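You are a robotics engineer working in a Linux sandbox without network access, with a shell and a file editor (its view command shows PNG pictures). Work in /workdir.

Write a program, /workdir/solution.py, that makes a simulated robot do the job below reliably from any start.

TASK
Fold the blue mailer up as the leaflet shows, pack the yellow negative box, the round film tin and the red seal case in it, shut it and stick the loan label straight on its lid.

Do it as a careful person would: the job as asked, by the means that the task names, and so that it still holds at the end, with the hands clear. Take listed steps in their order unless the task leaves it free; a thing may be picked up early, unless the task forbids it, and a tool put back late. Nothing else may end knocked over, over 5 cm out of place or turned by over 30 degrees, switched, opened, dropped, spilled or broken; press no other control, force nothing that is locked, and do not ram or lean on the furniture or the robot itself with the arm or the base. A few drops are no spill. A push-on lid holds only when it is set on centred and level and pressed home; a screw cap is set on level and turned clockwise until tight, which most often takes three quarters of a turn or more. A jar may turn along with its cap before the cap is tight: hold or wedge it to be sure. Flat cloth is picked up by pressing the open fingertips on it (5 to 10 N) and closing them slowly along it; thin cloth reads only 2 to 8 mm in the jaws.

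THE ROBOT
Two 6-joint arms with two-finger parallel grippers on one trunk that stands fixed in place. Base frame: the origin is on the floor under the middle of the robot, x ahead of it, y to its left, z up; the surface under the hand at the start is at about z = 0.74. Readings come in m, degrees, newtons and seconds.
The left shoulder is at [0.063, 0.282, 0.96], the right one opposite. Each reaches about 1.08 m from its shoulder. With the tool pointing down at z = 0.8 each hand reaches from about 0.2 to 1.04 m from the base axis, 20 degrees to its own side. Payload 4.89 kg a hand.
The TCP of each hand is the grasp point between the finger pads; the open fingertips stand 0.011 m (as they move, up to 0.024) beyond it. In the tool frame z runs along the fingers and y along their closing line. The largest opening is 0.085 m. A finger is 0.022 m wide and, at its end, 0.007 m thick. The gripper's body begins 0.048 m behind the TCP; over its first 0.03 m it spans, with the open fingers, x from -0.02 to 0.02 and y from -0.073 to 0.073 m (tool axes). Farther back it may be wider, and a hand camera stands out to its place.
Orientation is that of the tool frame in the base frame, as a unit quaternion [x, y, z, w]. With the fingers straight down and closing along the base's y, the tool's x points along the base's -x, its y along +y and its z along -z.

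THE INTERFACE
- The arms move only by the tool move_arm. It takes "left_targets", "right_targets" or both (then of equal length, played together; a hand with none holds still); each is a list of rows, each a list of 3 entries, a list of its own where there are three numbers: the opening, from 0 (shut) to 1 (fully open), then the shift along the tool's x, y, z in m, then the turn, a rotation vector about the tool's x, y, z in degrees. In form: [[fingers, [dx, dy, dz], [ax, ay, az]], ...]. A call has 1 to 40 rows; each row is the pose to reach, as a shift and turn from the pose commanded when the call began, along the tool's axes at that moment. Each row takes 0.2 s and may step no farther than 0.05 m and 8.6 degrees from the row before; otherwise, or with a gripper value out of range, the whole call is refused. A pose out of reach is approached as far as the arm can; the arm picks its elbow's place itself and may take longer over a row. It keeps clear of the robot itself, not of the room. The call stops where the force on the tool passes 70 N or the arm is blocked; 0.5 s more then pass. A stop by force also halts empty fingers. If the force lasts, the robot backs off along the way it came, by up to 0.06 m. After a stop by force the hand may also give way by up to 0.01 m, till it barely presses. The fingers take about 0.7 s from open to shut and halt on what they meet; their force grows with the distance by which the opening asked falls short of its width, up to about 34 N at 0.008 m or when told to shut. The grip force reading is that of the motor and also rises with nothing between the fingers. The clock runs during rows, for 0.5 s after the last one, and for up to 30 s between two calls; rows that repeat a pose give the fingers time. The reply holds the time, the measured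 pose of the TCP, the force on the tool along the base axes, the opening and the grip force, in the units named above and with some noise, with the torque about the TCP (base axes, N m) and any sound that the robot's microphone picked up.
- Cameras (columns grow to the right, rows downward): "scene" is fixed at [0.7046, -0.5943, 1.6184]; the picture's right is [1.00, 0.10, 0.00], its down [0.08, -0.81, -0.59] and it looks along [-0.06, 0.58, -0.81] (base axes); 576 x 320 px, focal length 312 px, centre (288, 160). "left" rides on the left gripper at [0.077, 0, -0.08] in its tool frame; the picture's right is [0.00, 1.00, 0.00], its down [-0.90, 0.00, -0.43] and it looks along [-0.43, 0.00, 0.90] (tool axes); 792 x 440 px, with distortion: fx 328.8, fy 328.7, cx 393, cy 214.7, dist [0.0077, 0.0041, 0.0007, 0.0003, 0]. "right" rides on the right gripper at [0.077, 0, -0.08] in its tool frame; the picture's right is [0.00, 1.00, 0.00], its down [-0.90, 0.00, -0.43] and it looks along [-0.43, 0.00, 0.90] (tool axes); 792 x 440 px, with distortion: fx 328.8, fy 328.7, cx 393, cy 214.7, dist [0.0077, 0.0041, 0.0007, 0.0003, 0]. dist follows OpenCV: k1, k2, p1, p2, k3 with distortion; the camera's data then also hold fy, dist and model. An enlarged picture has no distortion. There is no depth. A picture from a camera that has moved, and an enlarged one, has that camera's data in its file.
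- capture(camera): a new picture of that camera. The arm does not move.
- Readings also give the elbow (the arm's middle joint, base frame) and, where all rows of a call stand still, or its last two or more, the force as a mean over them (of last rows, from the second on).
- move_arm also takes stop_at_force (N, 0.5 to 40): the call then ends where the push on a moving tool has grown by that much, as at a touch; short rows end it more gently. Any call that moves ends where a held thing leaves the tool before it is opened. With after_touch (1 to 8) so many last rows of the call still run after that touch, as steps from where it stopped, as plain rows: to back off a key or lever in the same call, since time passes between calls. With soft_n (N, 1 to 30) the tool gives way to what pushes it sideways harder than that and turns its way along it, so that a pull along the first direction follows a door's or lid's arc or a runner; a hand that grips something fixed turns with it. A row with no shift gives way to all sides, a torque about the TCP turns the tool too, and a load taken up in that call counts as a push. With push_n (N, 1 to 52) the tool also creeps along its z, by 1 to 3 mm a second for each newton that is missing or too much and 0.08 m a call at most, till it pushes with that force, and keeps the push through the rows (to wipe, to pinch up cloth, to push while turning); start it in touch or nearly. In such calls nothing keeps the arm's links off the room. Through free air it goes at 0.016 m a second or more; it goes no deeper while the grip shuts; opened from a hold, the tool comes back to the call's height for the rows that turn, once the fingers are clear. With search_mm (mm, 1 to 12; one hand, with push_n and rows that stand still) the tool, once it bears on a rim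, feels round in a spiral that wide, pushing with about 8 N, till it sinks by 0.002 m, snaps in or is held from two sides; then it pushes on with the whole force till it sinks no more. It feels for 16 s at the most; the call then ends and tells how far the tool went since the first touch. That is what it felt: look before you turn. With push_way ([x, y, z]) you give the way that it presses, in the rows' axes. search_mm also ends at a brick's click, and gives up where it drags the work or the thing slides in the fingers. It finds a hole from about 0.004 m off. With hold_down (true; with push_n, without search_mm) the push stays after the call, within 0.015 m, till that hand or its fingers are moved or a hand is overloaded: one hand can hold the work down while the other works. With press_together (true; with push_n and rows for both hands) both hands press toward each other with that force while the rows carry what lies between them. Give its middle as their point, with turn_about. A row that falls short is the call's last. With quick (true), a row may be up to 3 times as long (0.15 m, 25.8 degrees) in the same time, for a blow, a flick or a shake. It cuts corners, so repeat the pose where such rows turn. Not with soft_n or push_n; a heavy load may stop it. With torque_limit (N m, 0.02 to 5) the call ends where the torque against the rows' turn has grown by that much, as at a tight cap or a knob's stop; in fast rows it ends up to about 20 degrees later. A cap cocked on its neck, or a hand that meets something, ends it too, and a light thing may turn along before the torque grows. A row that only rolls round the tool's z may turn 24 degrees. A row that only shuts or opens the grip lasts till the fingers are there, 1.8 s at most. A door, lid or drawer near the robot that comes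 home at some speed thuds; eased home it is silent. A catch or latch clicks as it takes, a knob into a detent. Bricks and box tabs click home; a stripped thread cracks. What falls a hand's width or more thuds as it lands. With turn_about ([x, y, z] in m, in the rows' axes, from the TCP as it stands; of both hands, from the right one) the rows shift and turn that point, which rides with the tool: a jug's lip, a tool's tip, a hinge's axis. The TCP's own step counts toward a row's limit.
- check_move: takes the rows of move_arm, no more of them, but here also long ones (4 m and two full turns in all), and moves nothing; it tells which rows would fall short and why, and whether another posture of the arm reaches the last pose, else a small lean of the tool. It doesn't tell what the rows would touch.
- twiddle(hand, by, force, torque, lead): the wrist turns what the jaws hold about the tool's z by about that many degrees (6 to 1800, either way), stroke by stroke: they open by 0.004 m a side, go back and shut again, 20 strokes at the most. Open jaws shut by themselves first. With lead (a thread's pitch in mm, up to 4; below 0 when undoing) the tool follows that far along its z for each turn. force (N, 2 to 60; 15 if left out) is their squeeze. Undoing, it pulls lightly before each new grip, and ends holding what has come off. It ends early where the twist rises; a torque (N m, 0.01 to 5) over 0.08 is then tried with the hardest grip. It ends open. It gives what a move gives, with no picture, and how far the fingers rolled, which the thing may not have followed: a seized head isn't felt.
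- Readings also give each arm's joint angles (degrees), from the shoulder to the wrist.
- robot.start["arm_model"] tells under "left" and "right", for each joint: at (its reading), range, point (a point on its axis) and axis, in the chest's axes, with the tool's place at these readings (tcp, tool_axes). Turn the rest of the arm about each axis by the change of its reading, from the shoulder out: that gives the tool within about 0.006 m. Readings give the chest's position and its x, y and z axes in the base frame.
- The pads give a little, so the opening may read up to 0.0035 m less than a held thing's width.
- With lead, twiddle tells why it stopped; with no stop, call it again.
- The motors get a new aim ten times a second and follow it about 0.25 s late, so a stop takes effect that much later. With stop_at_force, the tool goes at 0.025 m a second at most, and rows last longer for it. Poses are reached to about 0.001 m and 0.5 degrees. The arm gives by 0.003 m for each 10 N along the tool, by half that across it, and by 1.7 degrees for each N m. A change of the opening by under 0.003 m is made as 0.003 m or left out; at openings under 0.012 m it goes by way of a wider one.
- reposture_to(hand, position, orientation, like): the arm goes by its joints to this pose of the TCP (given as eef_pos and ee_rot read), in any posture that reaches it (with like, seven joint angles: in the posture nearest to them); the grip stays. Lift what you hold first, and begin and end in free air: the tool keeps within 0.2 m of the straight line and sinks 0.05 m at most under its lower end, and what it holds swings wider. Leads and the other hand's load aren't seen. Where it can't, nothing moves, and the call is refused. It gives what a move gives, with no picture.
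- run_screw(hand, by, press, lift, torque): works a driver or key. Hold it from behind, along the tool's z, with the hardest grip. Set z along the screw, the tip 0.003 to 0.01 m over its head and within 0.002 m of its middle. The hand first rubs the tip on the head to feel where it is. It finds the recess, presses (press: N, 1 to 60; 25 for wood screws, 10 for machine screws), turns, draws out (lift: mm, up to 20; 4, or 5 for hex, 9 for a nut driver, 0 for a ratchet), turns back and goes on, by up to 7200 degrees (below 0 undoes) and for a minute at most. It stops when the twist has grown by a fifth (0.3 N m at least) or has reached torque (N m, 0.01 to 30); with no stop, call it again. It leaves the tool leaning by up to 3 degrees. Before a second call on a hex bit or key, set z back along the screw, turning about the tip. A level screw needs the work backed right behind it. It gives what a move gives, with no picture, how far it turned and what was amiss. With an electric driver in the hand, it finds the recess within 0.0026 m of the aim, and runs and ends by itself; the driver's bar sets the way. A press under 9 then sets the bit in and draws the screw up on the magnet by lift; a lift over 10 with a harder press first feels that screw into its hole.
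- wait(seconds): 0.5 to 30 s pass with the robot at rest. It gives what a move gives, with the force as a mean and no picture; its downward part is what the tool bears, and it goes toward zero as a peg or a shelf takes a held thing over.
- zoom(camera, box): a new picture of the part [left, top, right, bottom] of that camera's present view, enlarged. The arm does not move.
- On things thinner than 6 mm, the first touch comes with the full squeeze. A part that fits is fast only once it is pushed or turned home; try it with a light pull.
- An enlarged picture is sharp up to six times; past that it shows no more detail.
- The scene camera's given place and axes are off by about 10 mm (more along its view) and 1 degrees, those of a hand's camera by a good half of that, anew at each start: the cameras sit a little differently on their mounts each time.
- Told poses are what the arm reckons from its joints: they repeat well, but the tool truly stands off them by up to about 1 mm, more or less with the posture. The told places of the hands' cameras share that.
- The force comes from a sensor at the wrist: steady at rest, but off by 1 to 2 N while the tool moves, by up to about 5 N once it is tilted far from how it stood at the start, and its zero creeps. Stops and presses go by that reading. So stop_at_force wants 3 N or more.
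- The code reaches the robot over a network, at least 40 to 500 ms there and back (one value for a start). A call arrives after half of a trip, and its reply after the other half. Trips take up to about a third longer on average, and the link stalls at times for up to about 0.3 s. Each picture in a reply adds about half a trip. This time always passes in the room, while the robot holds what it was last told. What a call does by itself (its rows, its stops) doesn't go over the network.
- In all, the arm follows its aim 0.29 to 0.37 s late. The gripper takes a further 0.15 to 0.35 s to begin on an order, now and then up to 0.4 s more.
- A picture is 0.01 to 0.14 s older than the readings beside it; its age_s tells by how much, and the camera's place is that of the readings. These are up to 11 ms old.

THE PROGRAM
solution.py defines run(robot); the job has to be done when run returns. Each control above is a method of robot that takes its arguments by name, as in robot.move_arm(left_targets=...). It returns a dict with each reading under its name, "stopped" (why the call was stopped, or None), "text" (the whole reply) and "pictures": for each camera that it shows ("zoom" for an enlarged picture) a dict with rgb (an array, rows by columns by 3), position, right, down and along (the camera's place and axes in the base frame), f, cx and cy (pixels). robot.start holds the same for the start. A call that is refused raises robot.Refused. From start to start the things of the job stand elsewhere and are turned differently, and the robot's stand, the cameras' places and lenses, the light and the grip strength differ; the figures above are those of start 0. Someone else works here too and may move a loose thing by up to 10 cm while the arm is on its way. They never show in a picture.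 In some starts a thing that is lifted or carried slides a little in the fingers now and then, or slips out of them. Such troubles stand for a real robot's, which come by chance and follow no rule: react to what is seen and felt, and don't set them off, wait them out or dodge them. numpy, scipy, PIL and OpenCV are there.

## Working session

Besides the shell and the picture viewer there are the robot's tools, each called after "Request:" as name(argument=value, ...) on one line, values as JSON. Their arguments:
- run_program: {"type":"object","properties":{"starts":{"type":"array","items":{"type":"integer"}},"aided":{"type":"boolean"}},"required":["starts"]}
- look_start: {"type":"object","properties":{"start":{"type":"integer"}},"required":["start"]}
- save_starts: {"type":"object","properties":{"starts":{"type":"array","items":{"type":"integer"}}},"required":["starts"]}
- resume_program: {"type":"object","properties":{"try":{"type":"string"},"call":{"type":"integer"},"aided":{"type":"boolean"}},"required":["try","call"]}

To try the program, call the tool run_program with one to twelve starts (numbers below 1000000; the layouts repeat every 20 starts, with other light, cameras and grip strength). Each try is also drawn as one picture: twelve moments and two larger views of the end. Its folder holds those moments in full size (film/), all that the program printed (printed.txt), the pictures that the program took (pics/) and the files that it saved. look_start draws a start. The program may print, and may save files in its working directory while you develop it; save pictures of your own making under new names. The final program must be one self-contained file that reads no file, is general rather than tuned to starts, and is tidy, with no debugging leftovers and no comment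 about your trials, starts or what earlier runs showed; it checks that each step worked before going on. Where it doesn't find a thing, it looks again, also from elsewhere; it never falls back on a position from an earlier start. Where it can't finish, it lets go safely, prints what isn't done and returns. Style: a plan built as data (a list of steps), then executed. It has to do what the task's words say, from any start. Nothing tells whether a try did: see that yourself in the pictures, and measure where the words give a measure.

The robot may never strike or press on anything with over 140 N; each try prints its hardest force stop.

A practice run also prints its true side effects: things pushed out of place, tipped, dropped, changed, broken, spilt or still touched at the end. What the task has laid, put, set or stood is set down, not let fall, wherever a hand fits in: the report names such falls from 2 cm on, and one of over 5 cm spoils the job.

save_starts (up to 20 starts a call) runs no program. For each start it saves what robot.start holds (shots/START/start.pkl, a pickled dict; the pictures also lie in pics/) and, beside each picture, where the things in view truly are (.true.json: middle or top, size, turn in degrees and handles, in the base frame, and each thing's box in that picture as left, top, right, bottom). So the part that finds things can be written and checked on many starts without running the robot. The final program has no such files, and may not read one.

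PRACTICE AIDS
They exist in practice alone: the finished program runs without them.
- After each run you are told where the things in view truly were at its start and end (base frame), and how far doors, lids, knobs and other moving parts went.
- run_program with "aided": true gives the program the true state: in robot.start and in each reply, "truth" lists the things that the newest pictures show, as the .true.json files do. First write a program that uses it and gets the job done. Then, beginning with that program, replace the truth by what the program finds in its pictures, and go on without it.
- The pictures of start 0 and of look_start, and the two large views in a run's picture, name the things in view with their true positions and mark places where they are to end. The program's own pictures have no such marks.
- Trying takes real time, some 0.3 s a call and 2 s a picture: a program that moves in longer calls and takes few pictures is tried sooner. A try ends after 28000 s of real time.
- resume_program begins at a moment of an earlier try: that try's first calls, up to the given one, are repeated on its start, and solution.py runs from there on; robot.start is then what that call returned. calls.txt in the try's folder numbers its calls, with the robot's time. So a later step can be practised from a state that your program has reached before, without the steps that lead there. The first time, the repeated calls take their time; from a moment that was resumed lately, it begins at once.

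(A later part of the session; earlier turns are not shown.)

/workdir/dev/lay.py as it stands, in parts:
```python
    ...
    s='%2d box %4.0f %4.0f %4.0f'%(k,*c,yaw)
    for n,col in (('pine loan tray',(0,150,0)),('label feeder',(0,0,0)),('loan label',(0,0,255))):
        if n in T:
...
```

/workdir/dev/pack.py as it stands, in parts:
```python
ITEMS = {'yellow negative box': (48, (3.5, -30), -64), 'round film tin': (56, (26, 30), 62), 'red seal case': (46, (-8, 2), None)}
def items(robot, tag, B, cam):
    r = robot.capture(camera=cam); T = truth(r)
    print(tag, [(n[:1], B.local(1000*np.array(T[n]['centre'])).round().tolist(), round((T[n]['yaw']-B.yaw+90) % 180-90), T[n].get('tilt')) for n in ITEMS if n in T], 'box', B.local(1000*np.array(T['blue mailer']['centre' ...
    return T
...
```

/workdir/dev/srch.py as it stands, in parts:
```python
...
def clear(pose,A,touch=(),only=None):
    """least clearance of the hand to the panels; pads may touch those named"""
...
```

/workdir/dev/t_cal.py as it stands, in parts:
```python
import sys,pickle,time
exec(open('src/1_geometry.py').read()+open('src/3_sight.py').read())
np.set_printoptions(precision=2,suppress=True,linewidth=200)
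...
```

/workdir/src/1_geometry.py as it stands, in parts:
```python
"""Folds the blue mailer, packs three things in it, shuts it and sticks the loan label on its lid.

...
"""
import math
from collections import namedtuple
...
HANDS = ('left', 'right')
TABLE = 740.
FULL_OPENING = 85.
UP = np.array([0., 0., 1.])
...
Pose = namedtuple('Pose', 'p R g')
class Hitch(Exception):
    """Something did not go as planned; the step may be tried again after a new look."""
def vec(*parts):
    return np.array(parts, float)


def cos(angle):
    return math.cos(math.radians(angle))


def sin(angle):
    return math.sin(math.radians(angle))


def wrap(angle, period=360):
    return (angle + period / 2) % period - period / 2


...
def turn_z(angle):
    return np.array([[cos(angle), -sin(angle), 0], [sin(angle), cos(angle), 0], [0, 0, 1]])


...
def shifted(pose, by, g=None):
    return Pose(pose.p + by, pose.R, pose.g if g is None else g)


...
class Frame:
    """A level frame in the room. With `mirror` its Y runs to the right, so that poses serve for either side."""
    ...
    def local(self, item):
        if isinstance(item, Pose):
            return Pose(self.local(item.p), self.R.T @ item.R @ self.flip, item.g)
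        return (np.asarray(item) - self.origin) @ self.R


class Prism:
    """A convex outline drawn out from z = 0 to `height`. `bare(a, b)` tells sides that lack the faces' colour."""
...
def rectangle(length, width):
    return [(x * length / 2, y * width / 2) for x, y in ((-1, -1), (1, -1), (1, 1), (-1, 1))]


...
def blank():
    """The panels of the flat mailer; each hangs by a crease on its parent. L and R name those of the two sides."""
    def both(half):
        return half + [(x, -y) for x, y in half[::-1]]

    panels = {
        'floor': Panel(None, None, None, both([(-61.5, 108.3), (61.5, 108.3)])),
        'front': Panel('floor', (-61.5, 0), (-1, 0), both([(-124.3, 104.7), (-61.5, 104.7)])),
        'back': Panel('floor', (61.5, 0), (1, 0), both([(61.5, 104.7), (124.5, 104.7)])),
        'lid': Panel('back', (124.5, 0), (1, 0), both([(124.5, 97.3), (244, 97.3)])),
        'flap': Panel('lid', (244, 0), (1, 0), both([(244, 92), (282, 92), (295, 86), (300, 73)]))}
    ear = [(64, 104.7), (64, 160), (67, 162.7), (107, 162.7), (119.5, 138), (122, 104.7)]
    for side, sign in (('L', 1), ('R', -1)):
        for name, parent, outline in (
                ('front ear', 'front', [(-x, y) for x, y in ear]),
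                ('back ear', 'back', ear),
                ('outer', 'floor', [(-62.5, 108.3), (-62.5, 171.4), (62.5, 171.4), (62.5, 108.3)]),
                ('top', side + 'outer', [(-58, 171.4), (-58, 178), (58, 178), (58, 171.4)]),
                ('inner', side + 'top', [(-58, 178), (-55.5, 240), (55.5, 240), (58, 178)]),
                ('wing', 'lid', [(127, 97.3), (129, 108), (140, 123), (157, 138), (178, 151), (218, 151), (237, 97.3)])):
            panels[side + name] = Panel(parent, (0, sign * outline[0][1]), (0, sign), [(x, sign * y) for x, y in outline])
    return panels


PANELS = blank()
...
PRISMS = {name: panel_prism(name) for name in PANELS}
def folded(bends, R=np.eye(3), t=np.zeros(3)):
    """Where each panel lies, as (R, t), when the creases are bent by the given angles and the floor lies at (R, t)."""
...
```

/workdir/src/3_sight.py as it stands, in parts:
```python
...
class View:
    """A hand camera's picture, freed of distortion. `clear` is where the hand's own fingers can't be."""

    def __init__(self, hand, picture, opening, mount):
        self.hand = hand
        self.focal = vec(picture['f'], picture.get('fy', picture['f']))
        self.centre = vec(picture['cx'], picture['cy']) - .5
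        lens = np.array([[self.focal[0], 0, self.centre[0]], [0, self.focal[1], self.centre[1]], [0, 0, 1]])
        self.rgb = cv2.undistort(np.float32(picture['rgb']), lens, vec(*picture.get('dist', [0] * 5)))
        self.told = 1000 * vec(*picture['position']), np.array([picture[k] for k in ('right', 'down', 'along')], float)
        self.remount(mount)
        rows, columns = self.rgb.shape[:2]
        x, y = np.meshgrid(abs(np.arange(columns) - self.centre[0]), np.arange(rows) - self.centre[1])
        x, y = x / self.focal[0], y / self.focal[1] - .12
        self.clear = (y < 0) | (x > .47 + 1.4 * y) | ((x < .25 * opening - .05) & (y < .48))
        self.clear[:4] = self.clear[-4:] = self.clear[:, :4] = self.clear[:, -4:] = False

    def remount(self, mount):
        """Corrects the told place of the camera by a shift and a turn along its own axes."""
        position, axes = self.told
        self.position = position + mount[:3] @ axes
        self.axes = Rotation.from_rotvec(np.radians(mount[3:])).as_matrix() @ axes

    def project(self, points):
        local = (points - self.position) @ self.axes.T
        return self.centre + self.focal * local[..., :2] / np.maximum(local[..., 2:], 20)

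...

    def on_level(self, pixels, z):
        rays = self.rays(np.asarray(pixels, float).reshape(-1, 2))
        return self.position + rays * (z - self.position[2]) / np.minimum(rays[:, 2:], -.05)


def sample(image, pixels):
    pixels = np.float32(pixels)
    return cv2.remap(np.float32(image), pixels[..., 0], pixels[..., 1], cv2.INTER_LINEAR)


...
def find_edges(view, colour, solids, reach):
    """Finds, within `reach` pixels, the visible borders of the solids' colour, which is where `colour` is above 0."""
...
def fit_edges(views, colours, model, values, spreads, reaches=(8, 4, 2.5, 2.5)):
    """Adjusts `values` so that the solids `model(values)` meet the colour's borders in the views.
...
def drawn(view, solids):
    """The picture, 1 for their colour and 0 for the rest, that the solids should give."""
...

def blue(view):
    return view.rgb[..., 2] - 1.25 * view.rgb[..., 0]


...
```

View /workdir/view/a.png

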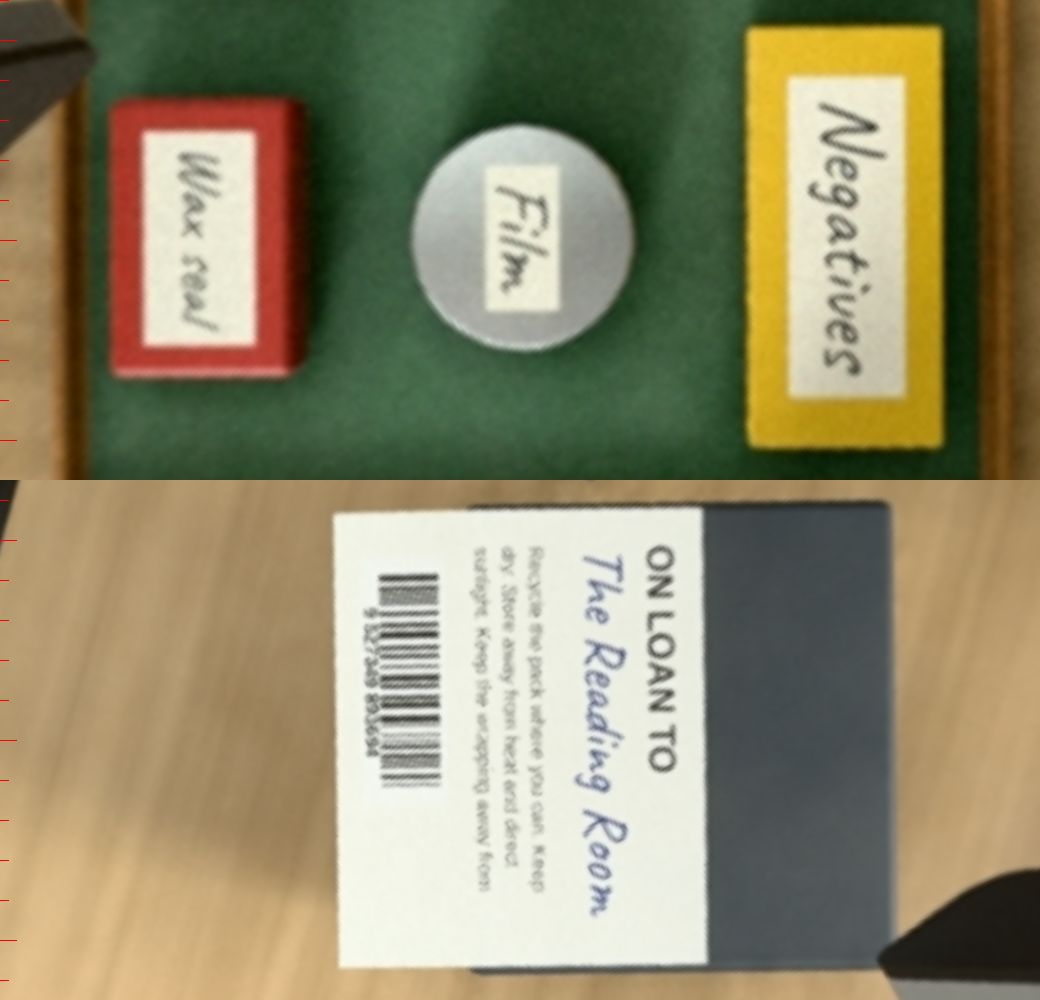

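```bash
cd /workdir; python3 - <<'EOF'
s=open('src/1_geometry.py').read()
s=s.replace("ear = [(64, 104.7), (64, 160), (67, 162.7), (107, 162.7), (119.5, 138), (122, 104.7)]","ear = [(66, 104.7), (66, 159.5), (69, 162.4), (106.5, 162.4), (119.7, 138), (122.4, 104.7)]")
s=s.replace("[(-58, 171.4), (-58, 178), (58, 178), (58, 171.4)]","[(-58.7, 171.4), (-58.7, 178), (58.7, 178), (58.7, 171.4)]")
s=s.replace("[(-58, 178), (-55.5, 240), (55.5, 240), (58, 178)]","[(-58.4, 178), (-55.8, 239.8), (55.8, 239.8), (58.4, 178)]")
s=s.replace("[(127, 97.3), (129, 108), (140, 123), (157, 138), (178, 151), (218, 151), (237, 97.3)]","[(127, 97.3), (129, 109), (139, 123.5), (157, 139), (178, 151), (218, 151), (237, 97.3)]")
s=s.replace("both([(244, 92), (282, 92), (295, 86), (300, 73)])","both([(244, 92.5), (282, 92.5), (295, 86), (300, 73)])")
open('src/1_geometry.py','w').write(s)
EOF
cat > src/2_rig.py <<'EOF'
# -------------------------------------------------------------------------------------------------------------- arms

class Rig:
    """Both arms. It keeps each hand's aim, so that paths can be given as poses in the robot's frame."""

    GIVE = 2.3  # N for each mm that an arm gives

    def __init__(self, robot):
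        self.robot, self.reply, self.clicked = robot, robot.start, False
        self.aim = {hand: self.measured(hand, min(1., self.width(hand) / FULL_OPENING)) for hand in HANDS}

    def measured(self, hand, g=None):
        return Pose(1000 * vec(*self.reply[hand + '_eef_pos']), Rotation.from_quat(self.reply[hand + '_ee_rot']).as_matrix(),
                    self.aim[hand].g if g is None else g)

    def width(self, hand):
        return 1000 * self.reply[hand + '_width']

    def grip(self, hand):
        return self.reply[hand + '_grasp_force']

    def rows(self, paths, step):
        """Cuts paths that are played together into rows no longer than `step`; a shorter path waits at its end."""
        rows = {hand: [self.aim[hand]] for hand in paths}
        for k in range(max(map(len, paths.values()))):
            legs = {hand: (rows[hand][-1], path[min(k, len(path) - 1)]) for hand, path in paths.items()}
            spins = {hand: Rotation.from_matrix(a.R.T @ b.R).as_rotvec() for hand, (a, b) in legs.items()}
            count = max(math.ceil(max(np.linalg.norm(b.p - a.p) / step, np.degrees(np.linalg.norm(spins[hand])) / 7.5, .1)
                                  - 1e-6) for hand, (a, b) in legs.items())
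            for hand, (a, b) in legs.items():
                rows[hand] += [Pose(a.p + (b.p - a.p) * t, a.R @ Rotation.from_rotvec(spins[hand] * t).as_matrix(), b.g)
                               for t in np.arange(1, count + 1) / count]
        return {hand: poses[1:] for hand, poses in rows.items()}

    def targets(self, hand, poses):
        origin, axes, _ = self.aim[hand]
        return [[float(g), (axes.T @ (p - origin) / 1000).tolist(), Rotation.from_matrix(axes.T @ R).as_rotvec(True).tolist()]
                for p, R, g in poses]

    def play(self, paths, step=40, settle=0, carrying=False, **options):
        """Moves along the paths; gives None, or why the move was cut short."""
        rows = self.rows({hand: path if isinstance(path, list) else [path] for hand, path in paths.items()}, step)
        rows = {hand: poses + poses[-1:] * settle for hand, poses in rows.items()}
        while any(rows.values()):
            count = 1
            while count < min(40, *map(len, rows.values())) and all(
                    np.trace(self.aim[hand].R.T @ poses[count].R) > -.85 for hand, poses in rows.items()):
                count += 1
            self.reply = self.robot.move_arm(
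                **{hand + '_targets': self.targets(hand, poses[:count]) for hand, poses in rows.items()}, **options)
            text = self.reply['text']
            self.clicked |= 'click' in text
            why = self.reply['stopped'] or next((line for line in text.splitlines() if 'out of reach' in line), None)
            for hand, poses in rows.items():
                self.aim[hand] = self.measured(hand, poses[count - 1].g) if why or 'push_n' in options else poses[count - 1]
            if why and (carrying or 'left the tool' not in why):
                return why
            if why:
                row = int(re.search(r'row (\d+)', why).group(1))
                rows = self.rows({hand: poses[row - 1:] for hand, poses in rows.items()}, step)
            else:
                rows = {hand: poses[count:] for hand, poses in rows.items()}
        return None

    def go(self, paths, limit=None, **how):
        """Moves along the paths, and never pushes harder than `limit`."""
        why = self.play(paths, **how, **({'stop_at_force': limit} if limit else {}))
        if why:
            raise Hitch(why)

    def glide(self, paths, **how):
        """A move that ends in free air, where the hands stand at their aims."""
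        self.go(paths, settle=1, **how)
        for hand in paths:
            self.aim[hand] = self.measured(hand)

    def feel(self, hand, way, step=2, force=4, **how):
        """Moves by `way` at most, till the hand touches something; gives its pose there."""
        why = self.play({hand: shifted(self.aim[hand], way)}, step, stop_at_force=force, **how)
        if not why or 'as much as was asked' not in why:
            raise Hitch(why or 'felt nothing where something should be')
        return self.aim[hand]

    def bear(self, hand, force):
        """Presses down with that force, and keeps it up until the hand is moved."""
        pose = self.aim[hand]
        self.go({hand: pose}, settle=7, push_n=force, push_way=(pose.R.T @ -UP).tolist(), hold_down=True)
        self.aim[hand] = shifted(self.aim[hand], -UP * force / self.GIVE)

    def rise(self, hand, height, step=12, **how):
        self.glide({hand: shifted(self.aim[hand], height * UP)}, step=step, **how)

    def fingers(self, hand, g, **how):
        self.go({hand: self.aim[hand]._replace(g=g)}, settle=3, **how)


class Work:
    """Work at the mailer. Its poses are written for the right hand, with the left one helping; side 'L' mirrors them."""

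    def __init__(self, job, side='R'):
        self.job, self.rig, self.side = job, job.rig, side
        self.hand, self.helper = HANDS if side == 'L' else HANDS[::-1]
        self.frame = job.mailer.frame(mirror=side == 'L')

    def bend(self, name):
        bends = self.job.mailer.bends
        return bends[name] if name in bends else bends[self.side + name]

    def paths(self, path, helper):
        return {hand: self.frame(way) for hand, way in ((self.hand, path), (self.helper, helper)) if way is not None}

    def go(self, path=None, helper=None, **how):
        self.rig.go(self.paths(path, helper), **how)

    def glide(self, path=None, helper=None, **how):
        self.rig.glide(self.paths(path, helper), **how)

    def feel(self, way, **how):
        return self.frame.local(self.rig.feel(self.hand, self.frame.R @ way, **how))

    def hold(self, pose, force=30, approach=(0, 0, 90)):
        """The helper comes down on the mailer at `pose` and holds it there."""
        self.glide(helper=shifted(pose, vec(*approach)))
        self.job.confirm(self.helper)
        self.glide(helper=[shifted(pose, vec(*approach) * 20 / approach[2]), shifted(pose, 6 * UP)], step=20)
        self.rig.feel(self.helper, -18 * UP)
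        self.rig.bear(self.helper, force)

    def release(self, height=100):
        self.rig.rise(self.helper, height, step=15)


EOF
sed -i 's/^import math$/import math\nimport re/' src/1_geometry.py
python3 - <<'EOF'
s=open('/workdir/src/3_sight.py').read()
s=s.replace("""        self.rgb = cv2.undistort(np.float32(picture['rgb']), lens, vec(*picture.get('dist', [0] * 5)))
""","""        rows, columns = picture['rgb'].shape[:2]
        u, v = cv2.initUndistortRectifyMap(lens, vec(*picture.get('dist', [0] * 5)), None, lens, (columns, rows), cv2.CV_32F)
        self.rgb = cv2.remap(np.float32(picture['rgb']), u, v, cv2.INTER_LINEAR, borderMode=cv2.BORDER_REPLICATE)
""")
s=s.replace("""        rows, columns = self.rgb.shape[:2]
        x, y = np.meshgrid""","""        x, y = np.meshgrid""")
s=s.replace("""        self.clear = (y < 0) | (x > .47 + 1.4 * y) | ((x < .25 * opening - .05) & (y < .48))
""","""        self.clear = (y < 0) | (x > .47 + 1.4 * y) | ((x < .25 * opening - .03) & (y < .48)) | holding
""")
s=s.replace("def __init__(self, hand, picture, opening, mount):","def __init__(self, hand, picture, opening, mount, holding=False):")
s=s.replace('''"""A hand camera's picture, freed of distortion. `clear` is where the hand's own fingers can't be."""''','''"""A hand camera's picture, freed of distortion. `clear` leaves out the fingers, unless what they hold is wanted."""''')
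s=s.replace("self.clear[:4] = self.clear[-4:] = self.clear[:, :4] = self.clear[:, -4:] = False","self.clear &= (u > 3) & (u < columns - 4) & (v > 3) & (v < rows - 4)")
s=s.replace("""
    def on_level(self, pixels, z):
        rays = self.rays(np.asarray(pixels, float).reshape(-1, 2))
        return self.position + rays * (z - self.position[2]) / np.minimum(rays[:, 2:], -.05)
""","")
a=s.index("def blue(view):")
s=s[:a]+'''def match(views, evidence, shapes, around, radius, yaws, cell):
    """Where on the level of `around` a pattern best fits; gives (x, y, yaw) and a score of 1 at most.

    `evidence(view)` runs from -1 to 1. `shapes` are convex outlines, each with the evidence it asks for, one over the other.
    """
    half = int(max(np.linalg.norm(outline, axis=1).max() for outline, _ in shapes) / cell) + 1
    ticks = np.arange(-(radius // cell) - half, radius // cell + half + 1) * cell
    x, y = np.meshgrid(around[0] + ticks, around[1] + ticks, indexing='ij')
    level = np.dstack([x, y, 0 * x + around[2]])
    seen = sum(sample(evidence(view) * view.clear, view.project(level)) for view in views)
    seen /= np.maximum(1, sum(sample(view.clear, view.project(level)) for view in views))
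    best = None, 0
    for yaw in yaws:
        pattern = np.zeros((2 * half + 1,) * 2, np.float32)
        for outline, weight in shapes:
            corners = (np.array(outline) @ turn_z(yaw)[:2, :2].T)[:, ::-1] / cell + half
            cv2.fillConvexPoly(pattern, np.int32(corners * 8), weight, shift=3)
        scores = cv2.matchTemplate(seen, pattern / abs(pattern).sum(), cv2.TM_CCORR)
        row, column = np.unravel_index(scores.argmax(), scores.shape)
        if scores[row, column] > best[1]:
            best = vec(x[row + half, 0], y[0, column + half], yaw), scores[row, column]
    return best


# ------------------------------------------------------------------------------------------------- seeing the mailer

def blue(view):
    return view.rgb[..., 2] - 1.25 * view.rgb[..., 0]


def blue_evidence(view):
    """1 where the picture shows the mailer's blue, -1 where it shows anything else, its cut edges included."""
    smooth = cv2.GaussianBlur(view.rgb, (0, 0), .6)
    hue = (smooth[..., 2] - smooth[..., 0]) / (smooth.sum(-1) + 10)
    level = np.maximum(cv2.dilate(hue, np.ones((7, 7))), .34)
    return np.clip((hue / level - .525) / .175, -1, 1)


class Mailer:
    """Where the mailer stands and how far its creases are bent."""

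    PLACE = ('x', 'y', 'yaw')

    def __init__(self, place, bends):
        self.place, self.bends = vec(*place), dict(bends)

    def __getitem__(self, key):
        return self.bends[key] if key in self.bends else self.place[self.PLACE.index(key)]

    def changed(self, changes):
        return Mailer([changes.get(key, self[key]) for key in self.PLACE],
                      {name: changes.get(name, bend) for name, bend in self.bends.items()})

    def frame(self, mirror=False):
        return Frame(*self.place, mirror=mirror)

    def rolled(self, side):
        return self[side + 'outer'] > 82 and self[side + 'top'] + self[side + 'inner'] > 160

    def showing(self):
        """The panels that aren't shut away under others."""
        return [name for name in PANELS if not ('ear' in name and self.rolled(name[0]))
                and not ('wing' in name and self['lid'] > 80)]

    def solids(self):
        frame = self.frame()
        places = folded(self.bends, frame.R, frame.origin)
        return [(PRISMS[name], *places[name]) for name in self.showing()]


def find_blank(views):
    shapes = [(panel.outline, 1.) for panel in PANELS.values()]
    place, score = match(views, blue_evidence, shapes, (620, 0, TABLE), 400, range(-180, 180, 3), 5)
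    return Mailer(place, {name: 0. for name in PANELS if name != 'floor'}) if score > .5 else None


def calibrate(views, mailer):
    """Fits both cameras' mounts together with the flat mailer's place; gives the mailer, the mounts and the fit."""
    def mounts(values):
        return {'left': values[3:9], 'right': values[9:15]}

    def model(values):
        for view in views:
            view.remount(mounts(values)[view.hand])
        return Mailer(values[:3], mailer.bends).solids()
    spreads = vec(50, 50, 20, *[4, 4, 8, .6, .6, .6] * 2)
    values, fit = fit_edges(views, [blue(view) for view in views], model, np.r_[mailer.place, np.zeros(12)], spreads,
                            (20, 12, 8, 4, 2.5, 2.5))
    return Mailer(values[:3], mailer.bends), mounts(values), fit


def track(views, before, expected):
    """The mailer as the views show it, after a step that should have brought about `expected`; and the fit."""
    colours = [blue(view) for view in views]
    weights = [blue_evidence(view) * view.clear for view in views]

    def cover(mailer):
        solids = mailer.solids()
        return sum(float(np.vdot(drawn(view, solids), weight)) for view, weight in zip(views, weights))

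    def scan(mailer, ways, amounts):
        """The best of the changes along `ways`; of equal ones, the smallest."""
        options = [(mailer.changed({key: mailer[key] + way * amount for key, way in ways.items()}), amount)
                   for amount in amounts]
        return max(options, key=lambda option: cover(option[0]) - .5 * abs(option[1]))[0]

    def polish(mailer, reaches):
        keys = [*Mailer.PLACE, *mailer.showing()[1:]]
        spreads = vec(*(10 if key in Mailer.PLACE or key in expected else 3 for key in keys))
        values, fit = fit_edges(views, colours, lambda trial: mailer.changed(dict(zip(keys, trial))).solids(),
                                [mailer[key] for key in keys], spreads, reaches)
        return mailer.changed(dict(zip(keys, values))), fit

    def settle(mailer, strides):
        for stride in strides:
            for key in Mailer.PLACE:
                mailer = scan(mailer, {key: .5 if key == 'yaw' else 1}, stride * np.arange(-3, 4))
        for name in [name for name in PANELS if name in expected] * 2:
            mailer = scan(mailer, {name: 1}, np.r_[0, np.arange(-60, 125, 3) - mailer[name]])
            for child in expected:
                if child in PANELS and PANELS[child].parent == name and PANELS[child].outward == PANELS[name].outward:
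                    mailer = scan(mailer, {name: 1, child: -1}, np.arange(-24, 25, 3))
        return polish(mailer, (6, 3, 2.5))

    guess = max(before.changed(expected), before, key=cover)
    mailer, fit = settle(guess, (4, 2))
    if fit < GOOD_FIT:
        mailer, fit = max((mailer, fit), *(settle(start, (30, 20, 12, 8, 4, 2)) for start in (before.changed(expected), before)),
                          key=lambda result: cover(result[0]))
    return mailer, fit


GOOD_FIT = .6

# ----------------------------------------------------------------------------------------------- seeing other things


def channels(view):
    return np.moveaxis(view.rgb, -1, 0)


def yellow(view):
    r, g, b = channels(view)
    return np.minimum(r, g) - 2.1 * b - 8


def red(view):
    r, g, b = channels(view)
    return r - 1.9 * np.maximum(g, b) - 5


def green(view):
    r, g, b = channels(view)
    return g - 1.12 * np.maximum(r, b)


def silver(view):
    return np.minimum(view.rgb.min(-1) - .76 * view.rgb.max(-1), .3 * (view.rgb.max(-1) - 70))


def paper(view):
    r, g, b = channels(view)
    brightest = np.maximum(cv2.dilate(cv2.blur(view.rgb.min(-1), (3, 3)), np.ones((31, 31))), 80)
    return np.minimum(b - .76 * r, .4 * (r - .62 * brightest))


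def circle(diameter):
    return [(diameter / 2 * cos(angle), diameter / 2 * sin(angle)) for angle in range(0, 360, 15)]


def plate(length, width, ring=8):
    """The pattern of a rectangle of one colour on a ground of another."""
    return [(rectangle(length + 2 * ring, width + 2 * ring), -1.), (rectangle(length, width), 1.)]


Look = namedtuple('Look', 'colour shapes outline height period')
YELLOW_BOX = Look(yellow, plate(105, 48, 5) + [(rectangle(80, 30), -.5)], rectangle(105, 48), 17, 180)
RED_CASE = Look(red, plate(70, 46, 5) + [(rectangle(54, 28), -.5)], rectangle(70, 46), 16, 180)
TIN = Look(silver, [(circle(74), -1.), (circle(56), 1.)], circle(56), 17, 0)
TIN_STICKER = Look(paper, plate(36.5, 18.5, 6), rectangle(36.5, 18.5), .1, 180)
FELT = Look(green, plate(138, 238, 15) + [(rectangle(110, 215), .2)], rectangle(138, 238), .1, 180)
LABEL = Look(paper, plate(92, 114, 16), rectangle(92, 114), .1, 180)
FEEDER_TOP = TABLE + 75


def locate(views, look, around, radius, yaws=None):
    """A thing whose top is level with `around`, as a frame on the middle of that top; None if it isn't there."""
    def evidence(view):
        return cv2.GaussianBlur(np.tanh(look.colour(view) / (.025 * view.rgb.sum(-1) + 2)), (0, 0), .7)

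    def model(values):
        return [(prism, turn_z(values[2]), vec(*values[:2], around[2] - look.height))]
    yaws = yaws or range(-look.period // 2, look.period // 2 + 1, 5)
    place, score = match(views, evidence, look.shapes, around, radius, yaws, 2)
    if score < .5:
        return None
    prism = Prism(look.outline, look.height)
    place, _ = fit_edges(views, [look.colour(view) for view in views], model, place, vec(5, 5, 5), (8, 4, 2.5))
    return Frame(*place, around[2])


def locate_label(views, around, radius):
    """The label on its feeder; its X runs from its free edge toward the feeder's dark top."""
    label = locate(views, LABEL, around, radius)
    if label:
        patch = np.dstack(np.meshgrid(np.arange(54, 86, 4), np.arange(-40, 41, 8), [0]))

        def warmth(yaw):
            pixels = views[0].project(Frame(*label.origin[:2], yaw, around[2])(patch))
            return np.median(sample(views[0].rgb[..., 0] - views[0].rgb[..., 2], pixels))
        label = Frame(*label.origin[:2], wrap(min(label.yaw, label.yaw + 180, key=warmth)), around[2])
    return label


'''
open('/workdir/src/3_sight.py','w').write(s)
EOF
cat > dev/t_things.py <<'EOF'
import sys,pickle,time
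exec(open('src/1_geometry.py').read()+open('src/3_sight.py').read())
np.set_printoptions(precision=1,suppress=True,linewidth=200)
_m=match
def match(*a):
    r=_m(*a); print('  score %.2f'%r[1],end=''); return r
L=pickle.load(open(sys.argv[1],'rb')); T={k:v for e in L for k,v in e['truth'].items()}
V=[View(e['hand'],e['pic'],1,np.zeros(6)) for e in L]
m,mo,fit=calibrate(V[:4],find_blank(V[:2])); print(m.place,mo,fit)
for v in V: v.remount(mo[v.hand])
t=time.time(); m2,fit=track(V[2:4],m.changed({'x':m['x']+60,'y':m['y']-70,'yaw':10}),{'back':80,'lid':-12,'flap':25}); print(m2.place,{k:round(float(v)) for k,v in m2.bends.items()},fit,time.time()-t)
for n,lk,z in (('yellow negative box',YELLOW_BOX,762),('red seal case',RED_CASE,761),('round film tin',TIN,762),('round film tin',TIN_STICKER,762),('pine loan tray',FELT,745)):
    for k in (0,4):
        t=time.time(); F=locate([V[k]],lk,(620,350,z),300); print(' ',n,k,F and (F.origin[:2]-1000*np.array(T[n]['centre'][:2]),round(F.yaw-T[n]['yaw'],1)),round(time.time()-t,1))
for k in (1,5):
    n='loan label'; F=locate_label([V[k]],(620,-350,815),300); print(' ',n,k,F and (F.origin[:2]-1000*np.array(T[n]['centre'][:2]),round(F.yaw-T[n]['yaw']-90,1)))
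EOF
python3 dev/t_things.py runs/042_start19/log.pkl
```

```text
  score 0.56[660.3  99.6  -7.7] {'left': array([ -4.2,   0.4, -14. ,  -0.3,  -0.4,   0.4]), 'right': array([-2.2, -1.2, -0.7, -0.4, -0.8,  0.6])} 0.8507347254447022
[660.3  99.6  -7.7] {'front': 0, 'back': 0, 'lid': 0, 'flap': 0, 'Lfront ear': 0, 'Lback ear': 0, 'Louter': 0, 'Ltop': 0, 'Linner': 0, 'Lwing': 0, 'Rfront ear': 0, 'Rback ear': 0, 'Router': 0, 'Rtop': 0, 'Rinner': 0, 'Rwing': 0} 0.8567741935483871 15.771661520004272
  score 0.42  yellow negative box 0 None 0.3
  score 0.80  yellow negative box 4 (array([-2.3,  1.4]), np.float64(0.0)) 0.3
  score 0.29  red seal case 0 None 0.2
  score 0.60  red seal case 4 (array([-2.5,  0. ]), np.float64(1.0)) 0.2
  score 0.72  round film tin 0 (array([-1.8,  0.3]), np.float64(-5.9)) 0.3
  score 0.86  round film tin 4 (array([-0.2, -0. ]), np.float64(-7.0)) 0.3
  score 0.55  round film tin 0 (array([-56.7, -41.4]), np.float64(-86.2)) 0.3
  score 0.55  round film tin 4 (array([ 18.4, -74.4]), np.float64(-3.4)) 0.3
  score 0.34  pine loan tray 0 None 0.3
  score 0.53  pine loan tray 4 (array([ 0.9, -1.1]), np.float64(0.2)) 0.4
  score 0.80  loan label 1 (array([1.1, 1.5]), np.float64(0.6))
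  score 0.83  loan label 5 (array([0.2, 0.7]), np.float64(0.7))
```

```bash
cd /workdir; cat > /tmp/m.py <<'EOF'
import sys,pickle
exec(open('src/1_geometry.py').read()+open('src/3_sight.py').read())
L=pickle.load(open('runs/042_start19/log.pkl','rb')); T={k:v for e in L for k,v in e['truth'].items()}
v=View('left',L[4]['pic'],1,vec( -4.2,   0.4, -14. ,  -0.3,  -0.4,   0.4))
x0,y0=230,40; S=3
im=cv2.resize(np.uint8(v.rgb[y0:y0+330,x0:x0+330,::-1]),None,fx=S,fy=S,interpolation=cv2.INTER_CUBIC)
for lk,z in ((YELLOW_BOX,762),(RED_CASE,761)):
    F=locate([v],lk,(620,350,z),300); pr=Prism(lk.outline,lk.height); sol=[(pr,F.R,F.origin-UP*lk.height)]
    e=find_edges(v,lk.colour(v),sol,3); print(F.origin,len(e.found),e.expected)
    for p in e.found: cv2.circle(im,tuple(np.int32(((p-[x0,y0]+.5)*S-.5)*8)),12,(255,0,255),-1,shift=3)
    for p in v.project(pr.corners@F.R.T+sol[0][2]): cv2.circle(im,tuple(np.int32(((p-[x0,y0]+.5)*S-.5)*8)),16,(255,255,0),-1,shift=3)
cv2.imwrite('view/a.png',im)
EOF
python3 /tmp/m.py
```

```text
[656.52361973 570.39459866 762.        ] 52 52
[676.21769445 408.08466065 761.        ] 30 30
```

View /workdir/view/a.png

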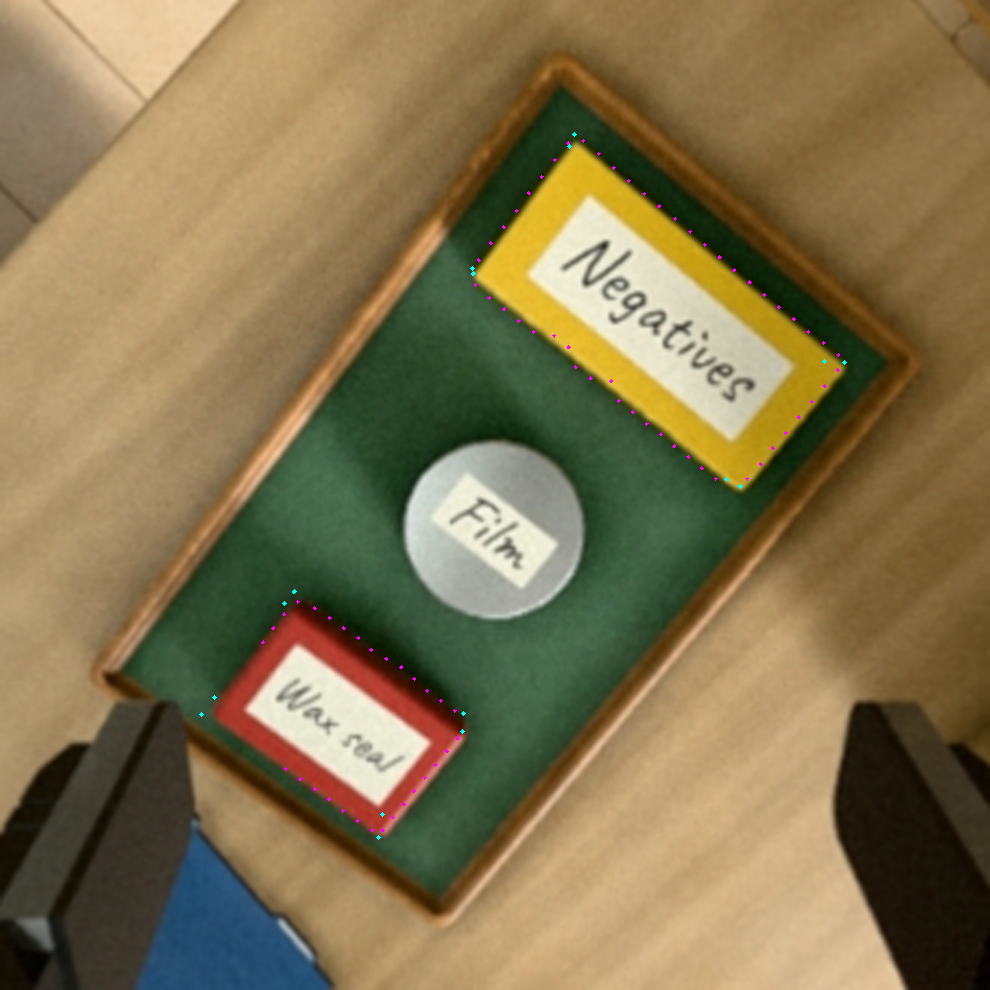

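```bash
cd /workdir; cat > /tmp/m.py <<'EOF'
import sys,pickle,glob
exec(open('src/1_geometry.py').read()+open('src/3_sight.py').read())
np.set_printoptions(precision=0,suppress=True,linewidth=200)
L=pickle.load(open('runs/042_start19/log.pkl','rb'))
im=np.float32(L[4]['pic']['rgb'])
for name,sl in (('left edge',im[130:131,382:398].mean(0)),('right edge',im[180:181,488:504].mean(0))): print(name); print(sl.T)
EOF
python3 /tmp/m.py
```

```text
left edge
[[ 62.  65.  62.  63.  56.  68. 117. 182. 218. 233. 235. 236. 236. 234. 236. 235.]
 [ 95.  99.  96.  91.  77.  78. 109. 157. 185. 194. 193. 193. 193. 190. 192. 191.]
 [ 64.  67.  65.  62.  46.  31.  35.  55.  59.  54.  48.  49.  48.  48.  48.  47.]]
right edge
[[178. 176. 176. 178. 177. 178. 184. 180. 151. 105.  49.  18.  13.  15.  13.  12.]
 [141. 141. 141. 141. 142. 144. 148. 147. 126.  92.  49.  30.  32.  37.  36.  37.]
 [ 18.  16.  16.  16.  15.  17.  27.  35.  33.  18.   0.   0.   3.  10.   9.  12.]]
```

```bash
cd /workdir; python3 - <<'EOF'
s=open('src/3_sight.py').read()
s=s.replace("""    seen /= np.maximum(1, sum(sample(view.clear, view.project(level)) for view in views))
""","""    count = sum(sample(view.clear, view.project(level)) for view in views)
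    seen, count = seen / np.maximum(count, 1), np.minimum(count, 1)
""")
s=s.replace("""        scores = cv2.matchTemplate(seen, pattern / abs(pattern).sum(), cv2.TM_CCORR)
""","""        pattern /= abs(pattern).sum()
        scores = cv2.matchTemplate(seen, pattern, cv2.TM_CCORR)
        scores /= np.maximum(cv2.matchTemplate(count, abs(pattern), cv2.TM_CCORR), .6) ** .7
""")
a=s.index("def paper(view):"); b=s.index("def locate_label")
s=s[:a]+'''def bright(view):
    white = view.rgb[..., 2]
    return white - .7 * np.maximum(cv2.dilate(cv2.blur(white, (3, 3)), np.ones((25, 25))), 70)


def paper(view):
    r, g, b = channels(view)
    return np.minimum(np.minimum(b - .76 * r, r - .76 * b), .5 * bright(view))


def circle(diameter):
    return [(diameter / 2 * cos(angle), diameter / 2 * sin(angle)) for angle in range(0, 360, 15)]


def plate(length, width, ring):
    """The pattern of a rectangle of one colour on a ground of another."""
    return [(rectangle(length + 2 * ring, width + 2 * ring), -1.), (rectangle(length, width), 1.)]


# A thing is found by the pattern of its colour, and then placed exactly by the outline of its bright part.
Look = namedtuple('Look', 'colour shapes bright_part yaws')
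HALF_TURN = range(-90, 90, 5)
YELLOW_BOX = Look(yellow, plate(105, 48, 4) + [(rectangle(80, 30), -.5)], rectangle(80, 29.5), HALF_TURN)
RED_CASE = Look(red, plate(70, 46, 4) + [(rectangle(54, 28), -.5)], rectangle(54, 28.5), HALF_TURN)
TIN = Look(silver, [(circle(74), -1.), (circle(56), 1.)], circle(56), [0])
TIN_STICKER = Look(paper, plate(36.5, 18.5, 8), rectangle(36.5, 18.5), HALF_TURN)
FELT = Look(green, plate(138, 238, 15) + [(rectangle(110, 215), .15)], None, HALF_TURN)
LABEL = Look(paper, plate(92, 114, 16), rectangle(92, 114), HALF_TURN)
FEEDER_TOP = TABLE + 75


def locate(views, look, around, radius):
    """A thing whose top is level with `around`, as a frame on the middle of that top; None if it isn't there."""
    def evidence(view):
        return np.tanh(look.colour(view) / (.02 * view.rgb.sum(-1) + 2))
    place, score = match(views, evidence, look.shapes, around, radius, look.yaws, 2)
    if score < .45:
        return None
    if look.bright_part:
        prism = Prism(look.bright_part, .1)
        place, _ = fit_edges(views, [bright(view) for view in views],
                             lambda trial: [(prism, turn_z(trial[2]), vec(*trial[:2], around[2]))], place, vec(5, 5, 5))
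    return Frame(*place, around[2])


'''+s[b:]
open('src/3_sight.py','w').write(s)
EOF
sed -i '/m2,fit=track/d' dev/t_things.py; python3 dev/t_things.py runs/042_start19/log.pkl
```

```text
  score 0.74[660.3  99.6  -7.7] {'left': array([ -4.2,   0.4, -14. ,  -0.3,  -0.4,   0.4]), 'right': array([-2.2, -1.2, -0.7, -0.4, -0.8,  0.6])} 0.8507347254447022
  score 0.50  yellow negative box 0 (array([-2.5,  0.8]), np.float64(0.1)) 0.5
  score 0.80  yellow negative box 4 (array([-0.8,  0.7]), np.float64(0.2)) 0.5
  score 0.44  red seal case 0 None 0.3
  score 0.70  red seal case 4 (array([-0.3,  0.6]), np.float64(0.3)) 0.4
  score 0.83  round film tin 0 (array([-1., -1.]), np.float64(-7.0)) 0.2
  score 0.89  round film tin 4 (array([-0.4,  0.2]), np.float64(-7.1)) 0.2
  score 0.82  round film tin 0 (array([-2.2,  0.5]), np.float64(-0.3)) 0.3
  score 0.66  round film tin 4 (array([-36.2, -31.9]), np.float64(-51.4)) 0.3
  score 0.47  pine loan tray 0 (array([ 11., -60.]), np.float64(3.0)) 0.5
  score 0.60  pine loan tray 4 (array([-1.,  0.]), np.float64(-2.0)) 0.5
  score 0.82  loan label 1 (array([1.1, 1.6]), np.float64(0.7))
  score 0.80  loan label 5 (array([0.2, 0.7]), np.float64(0.7))
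```

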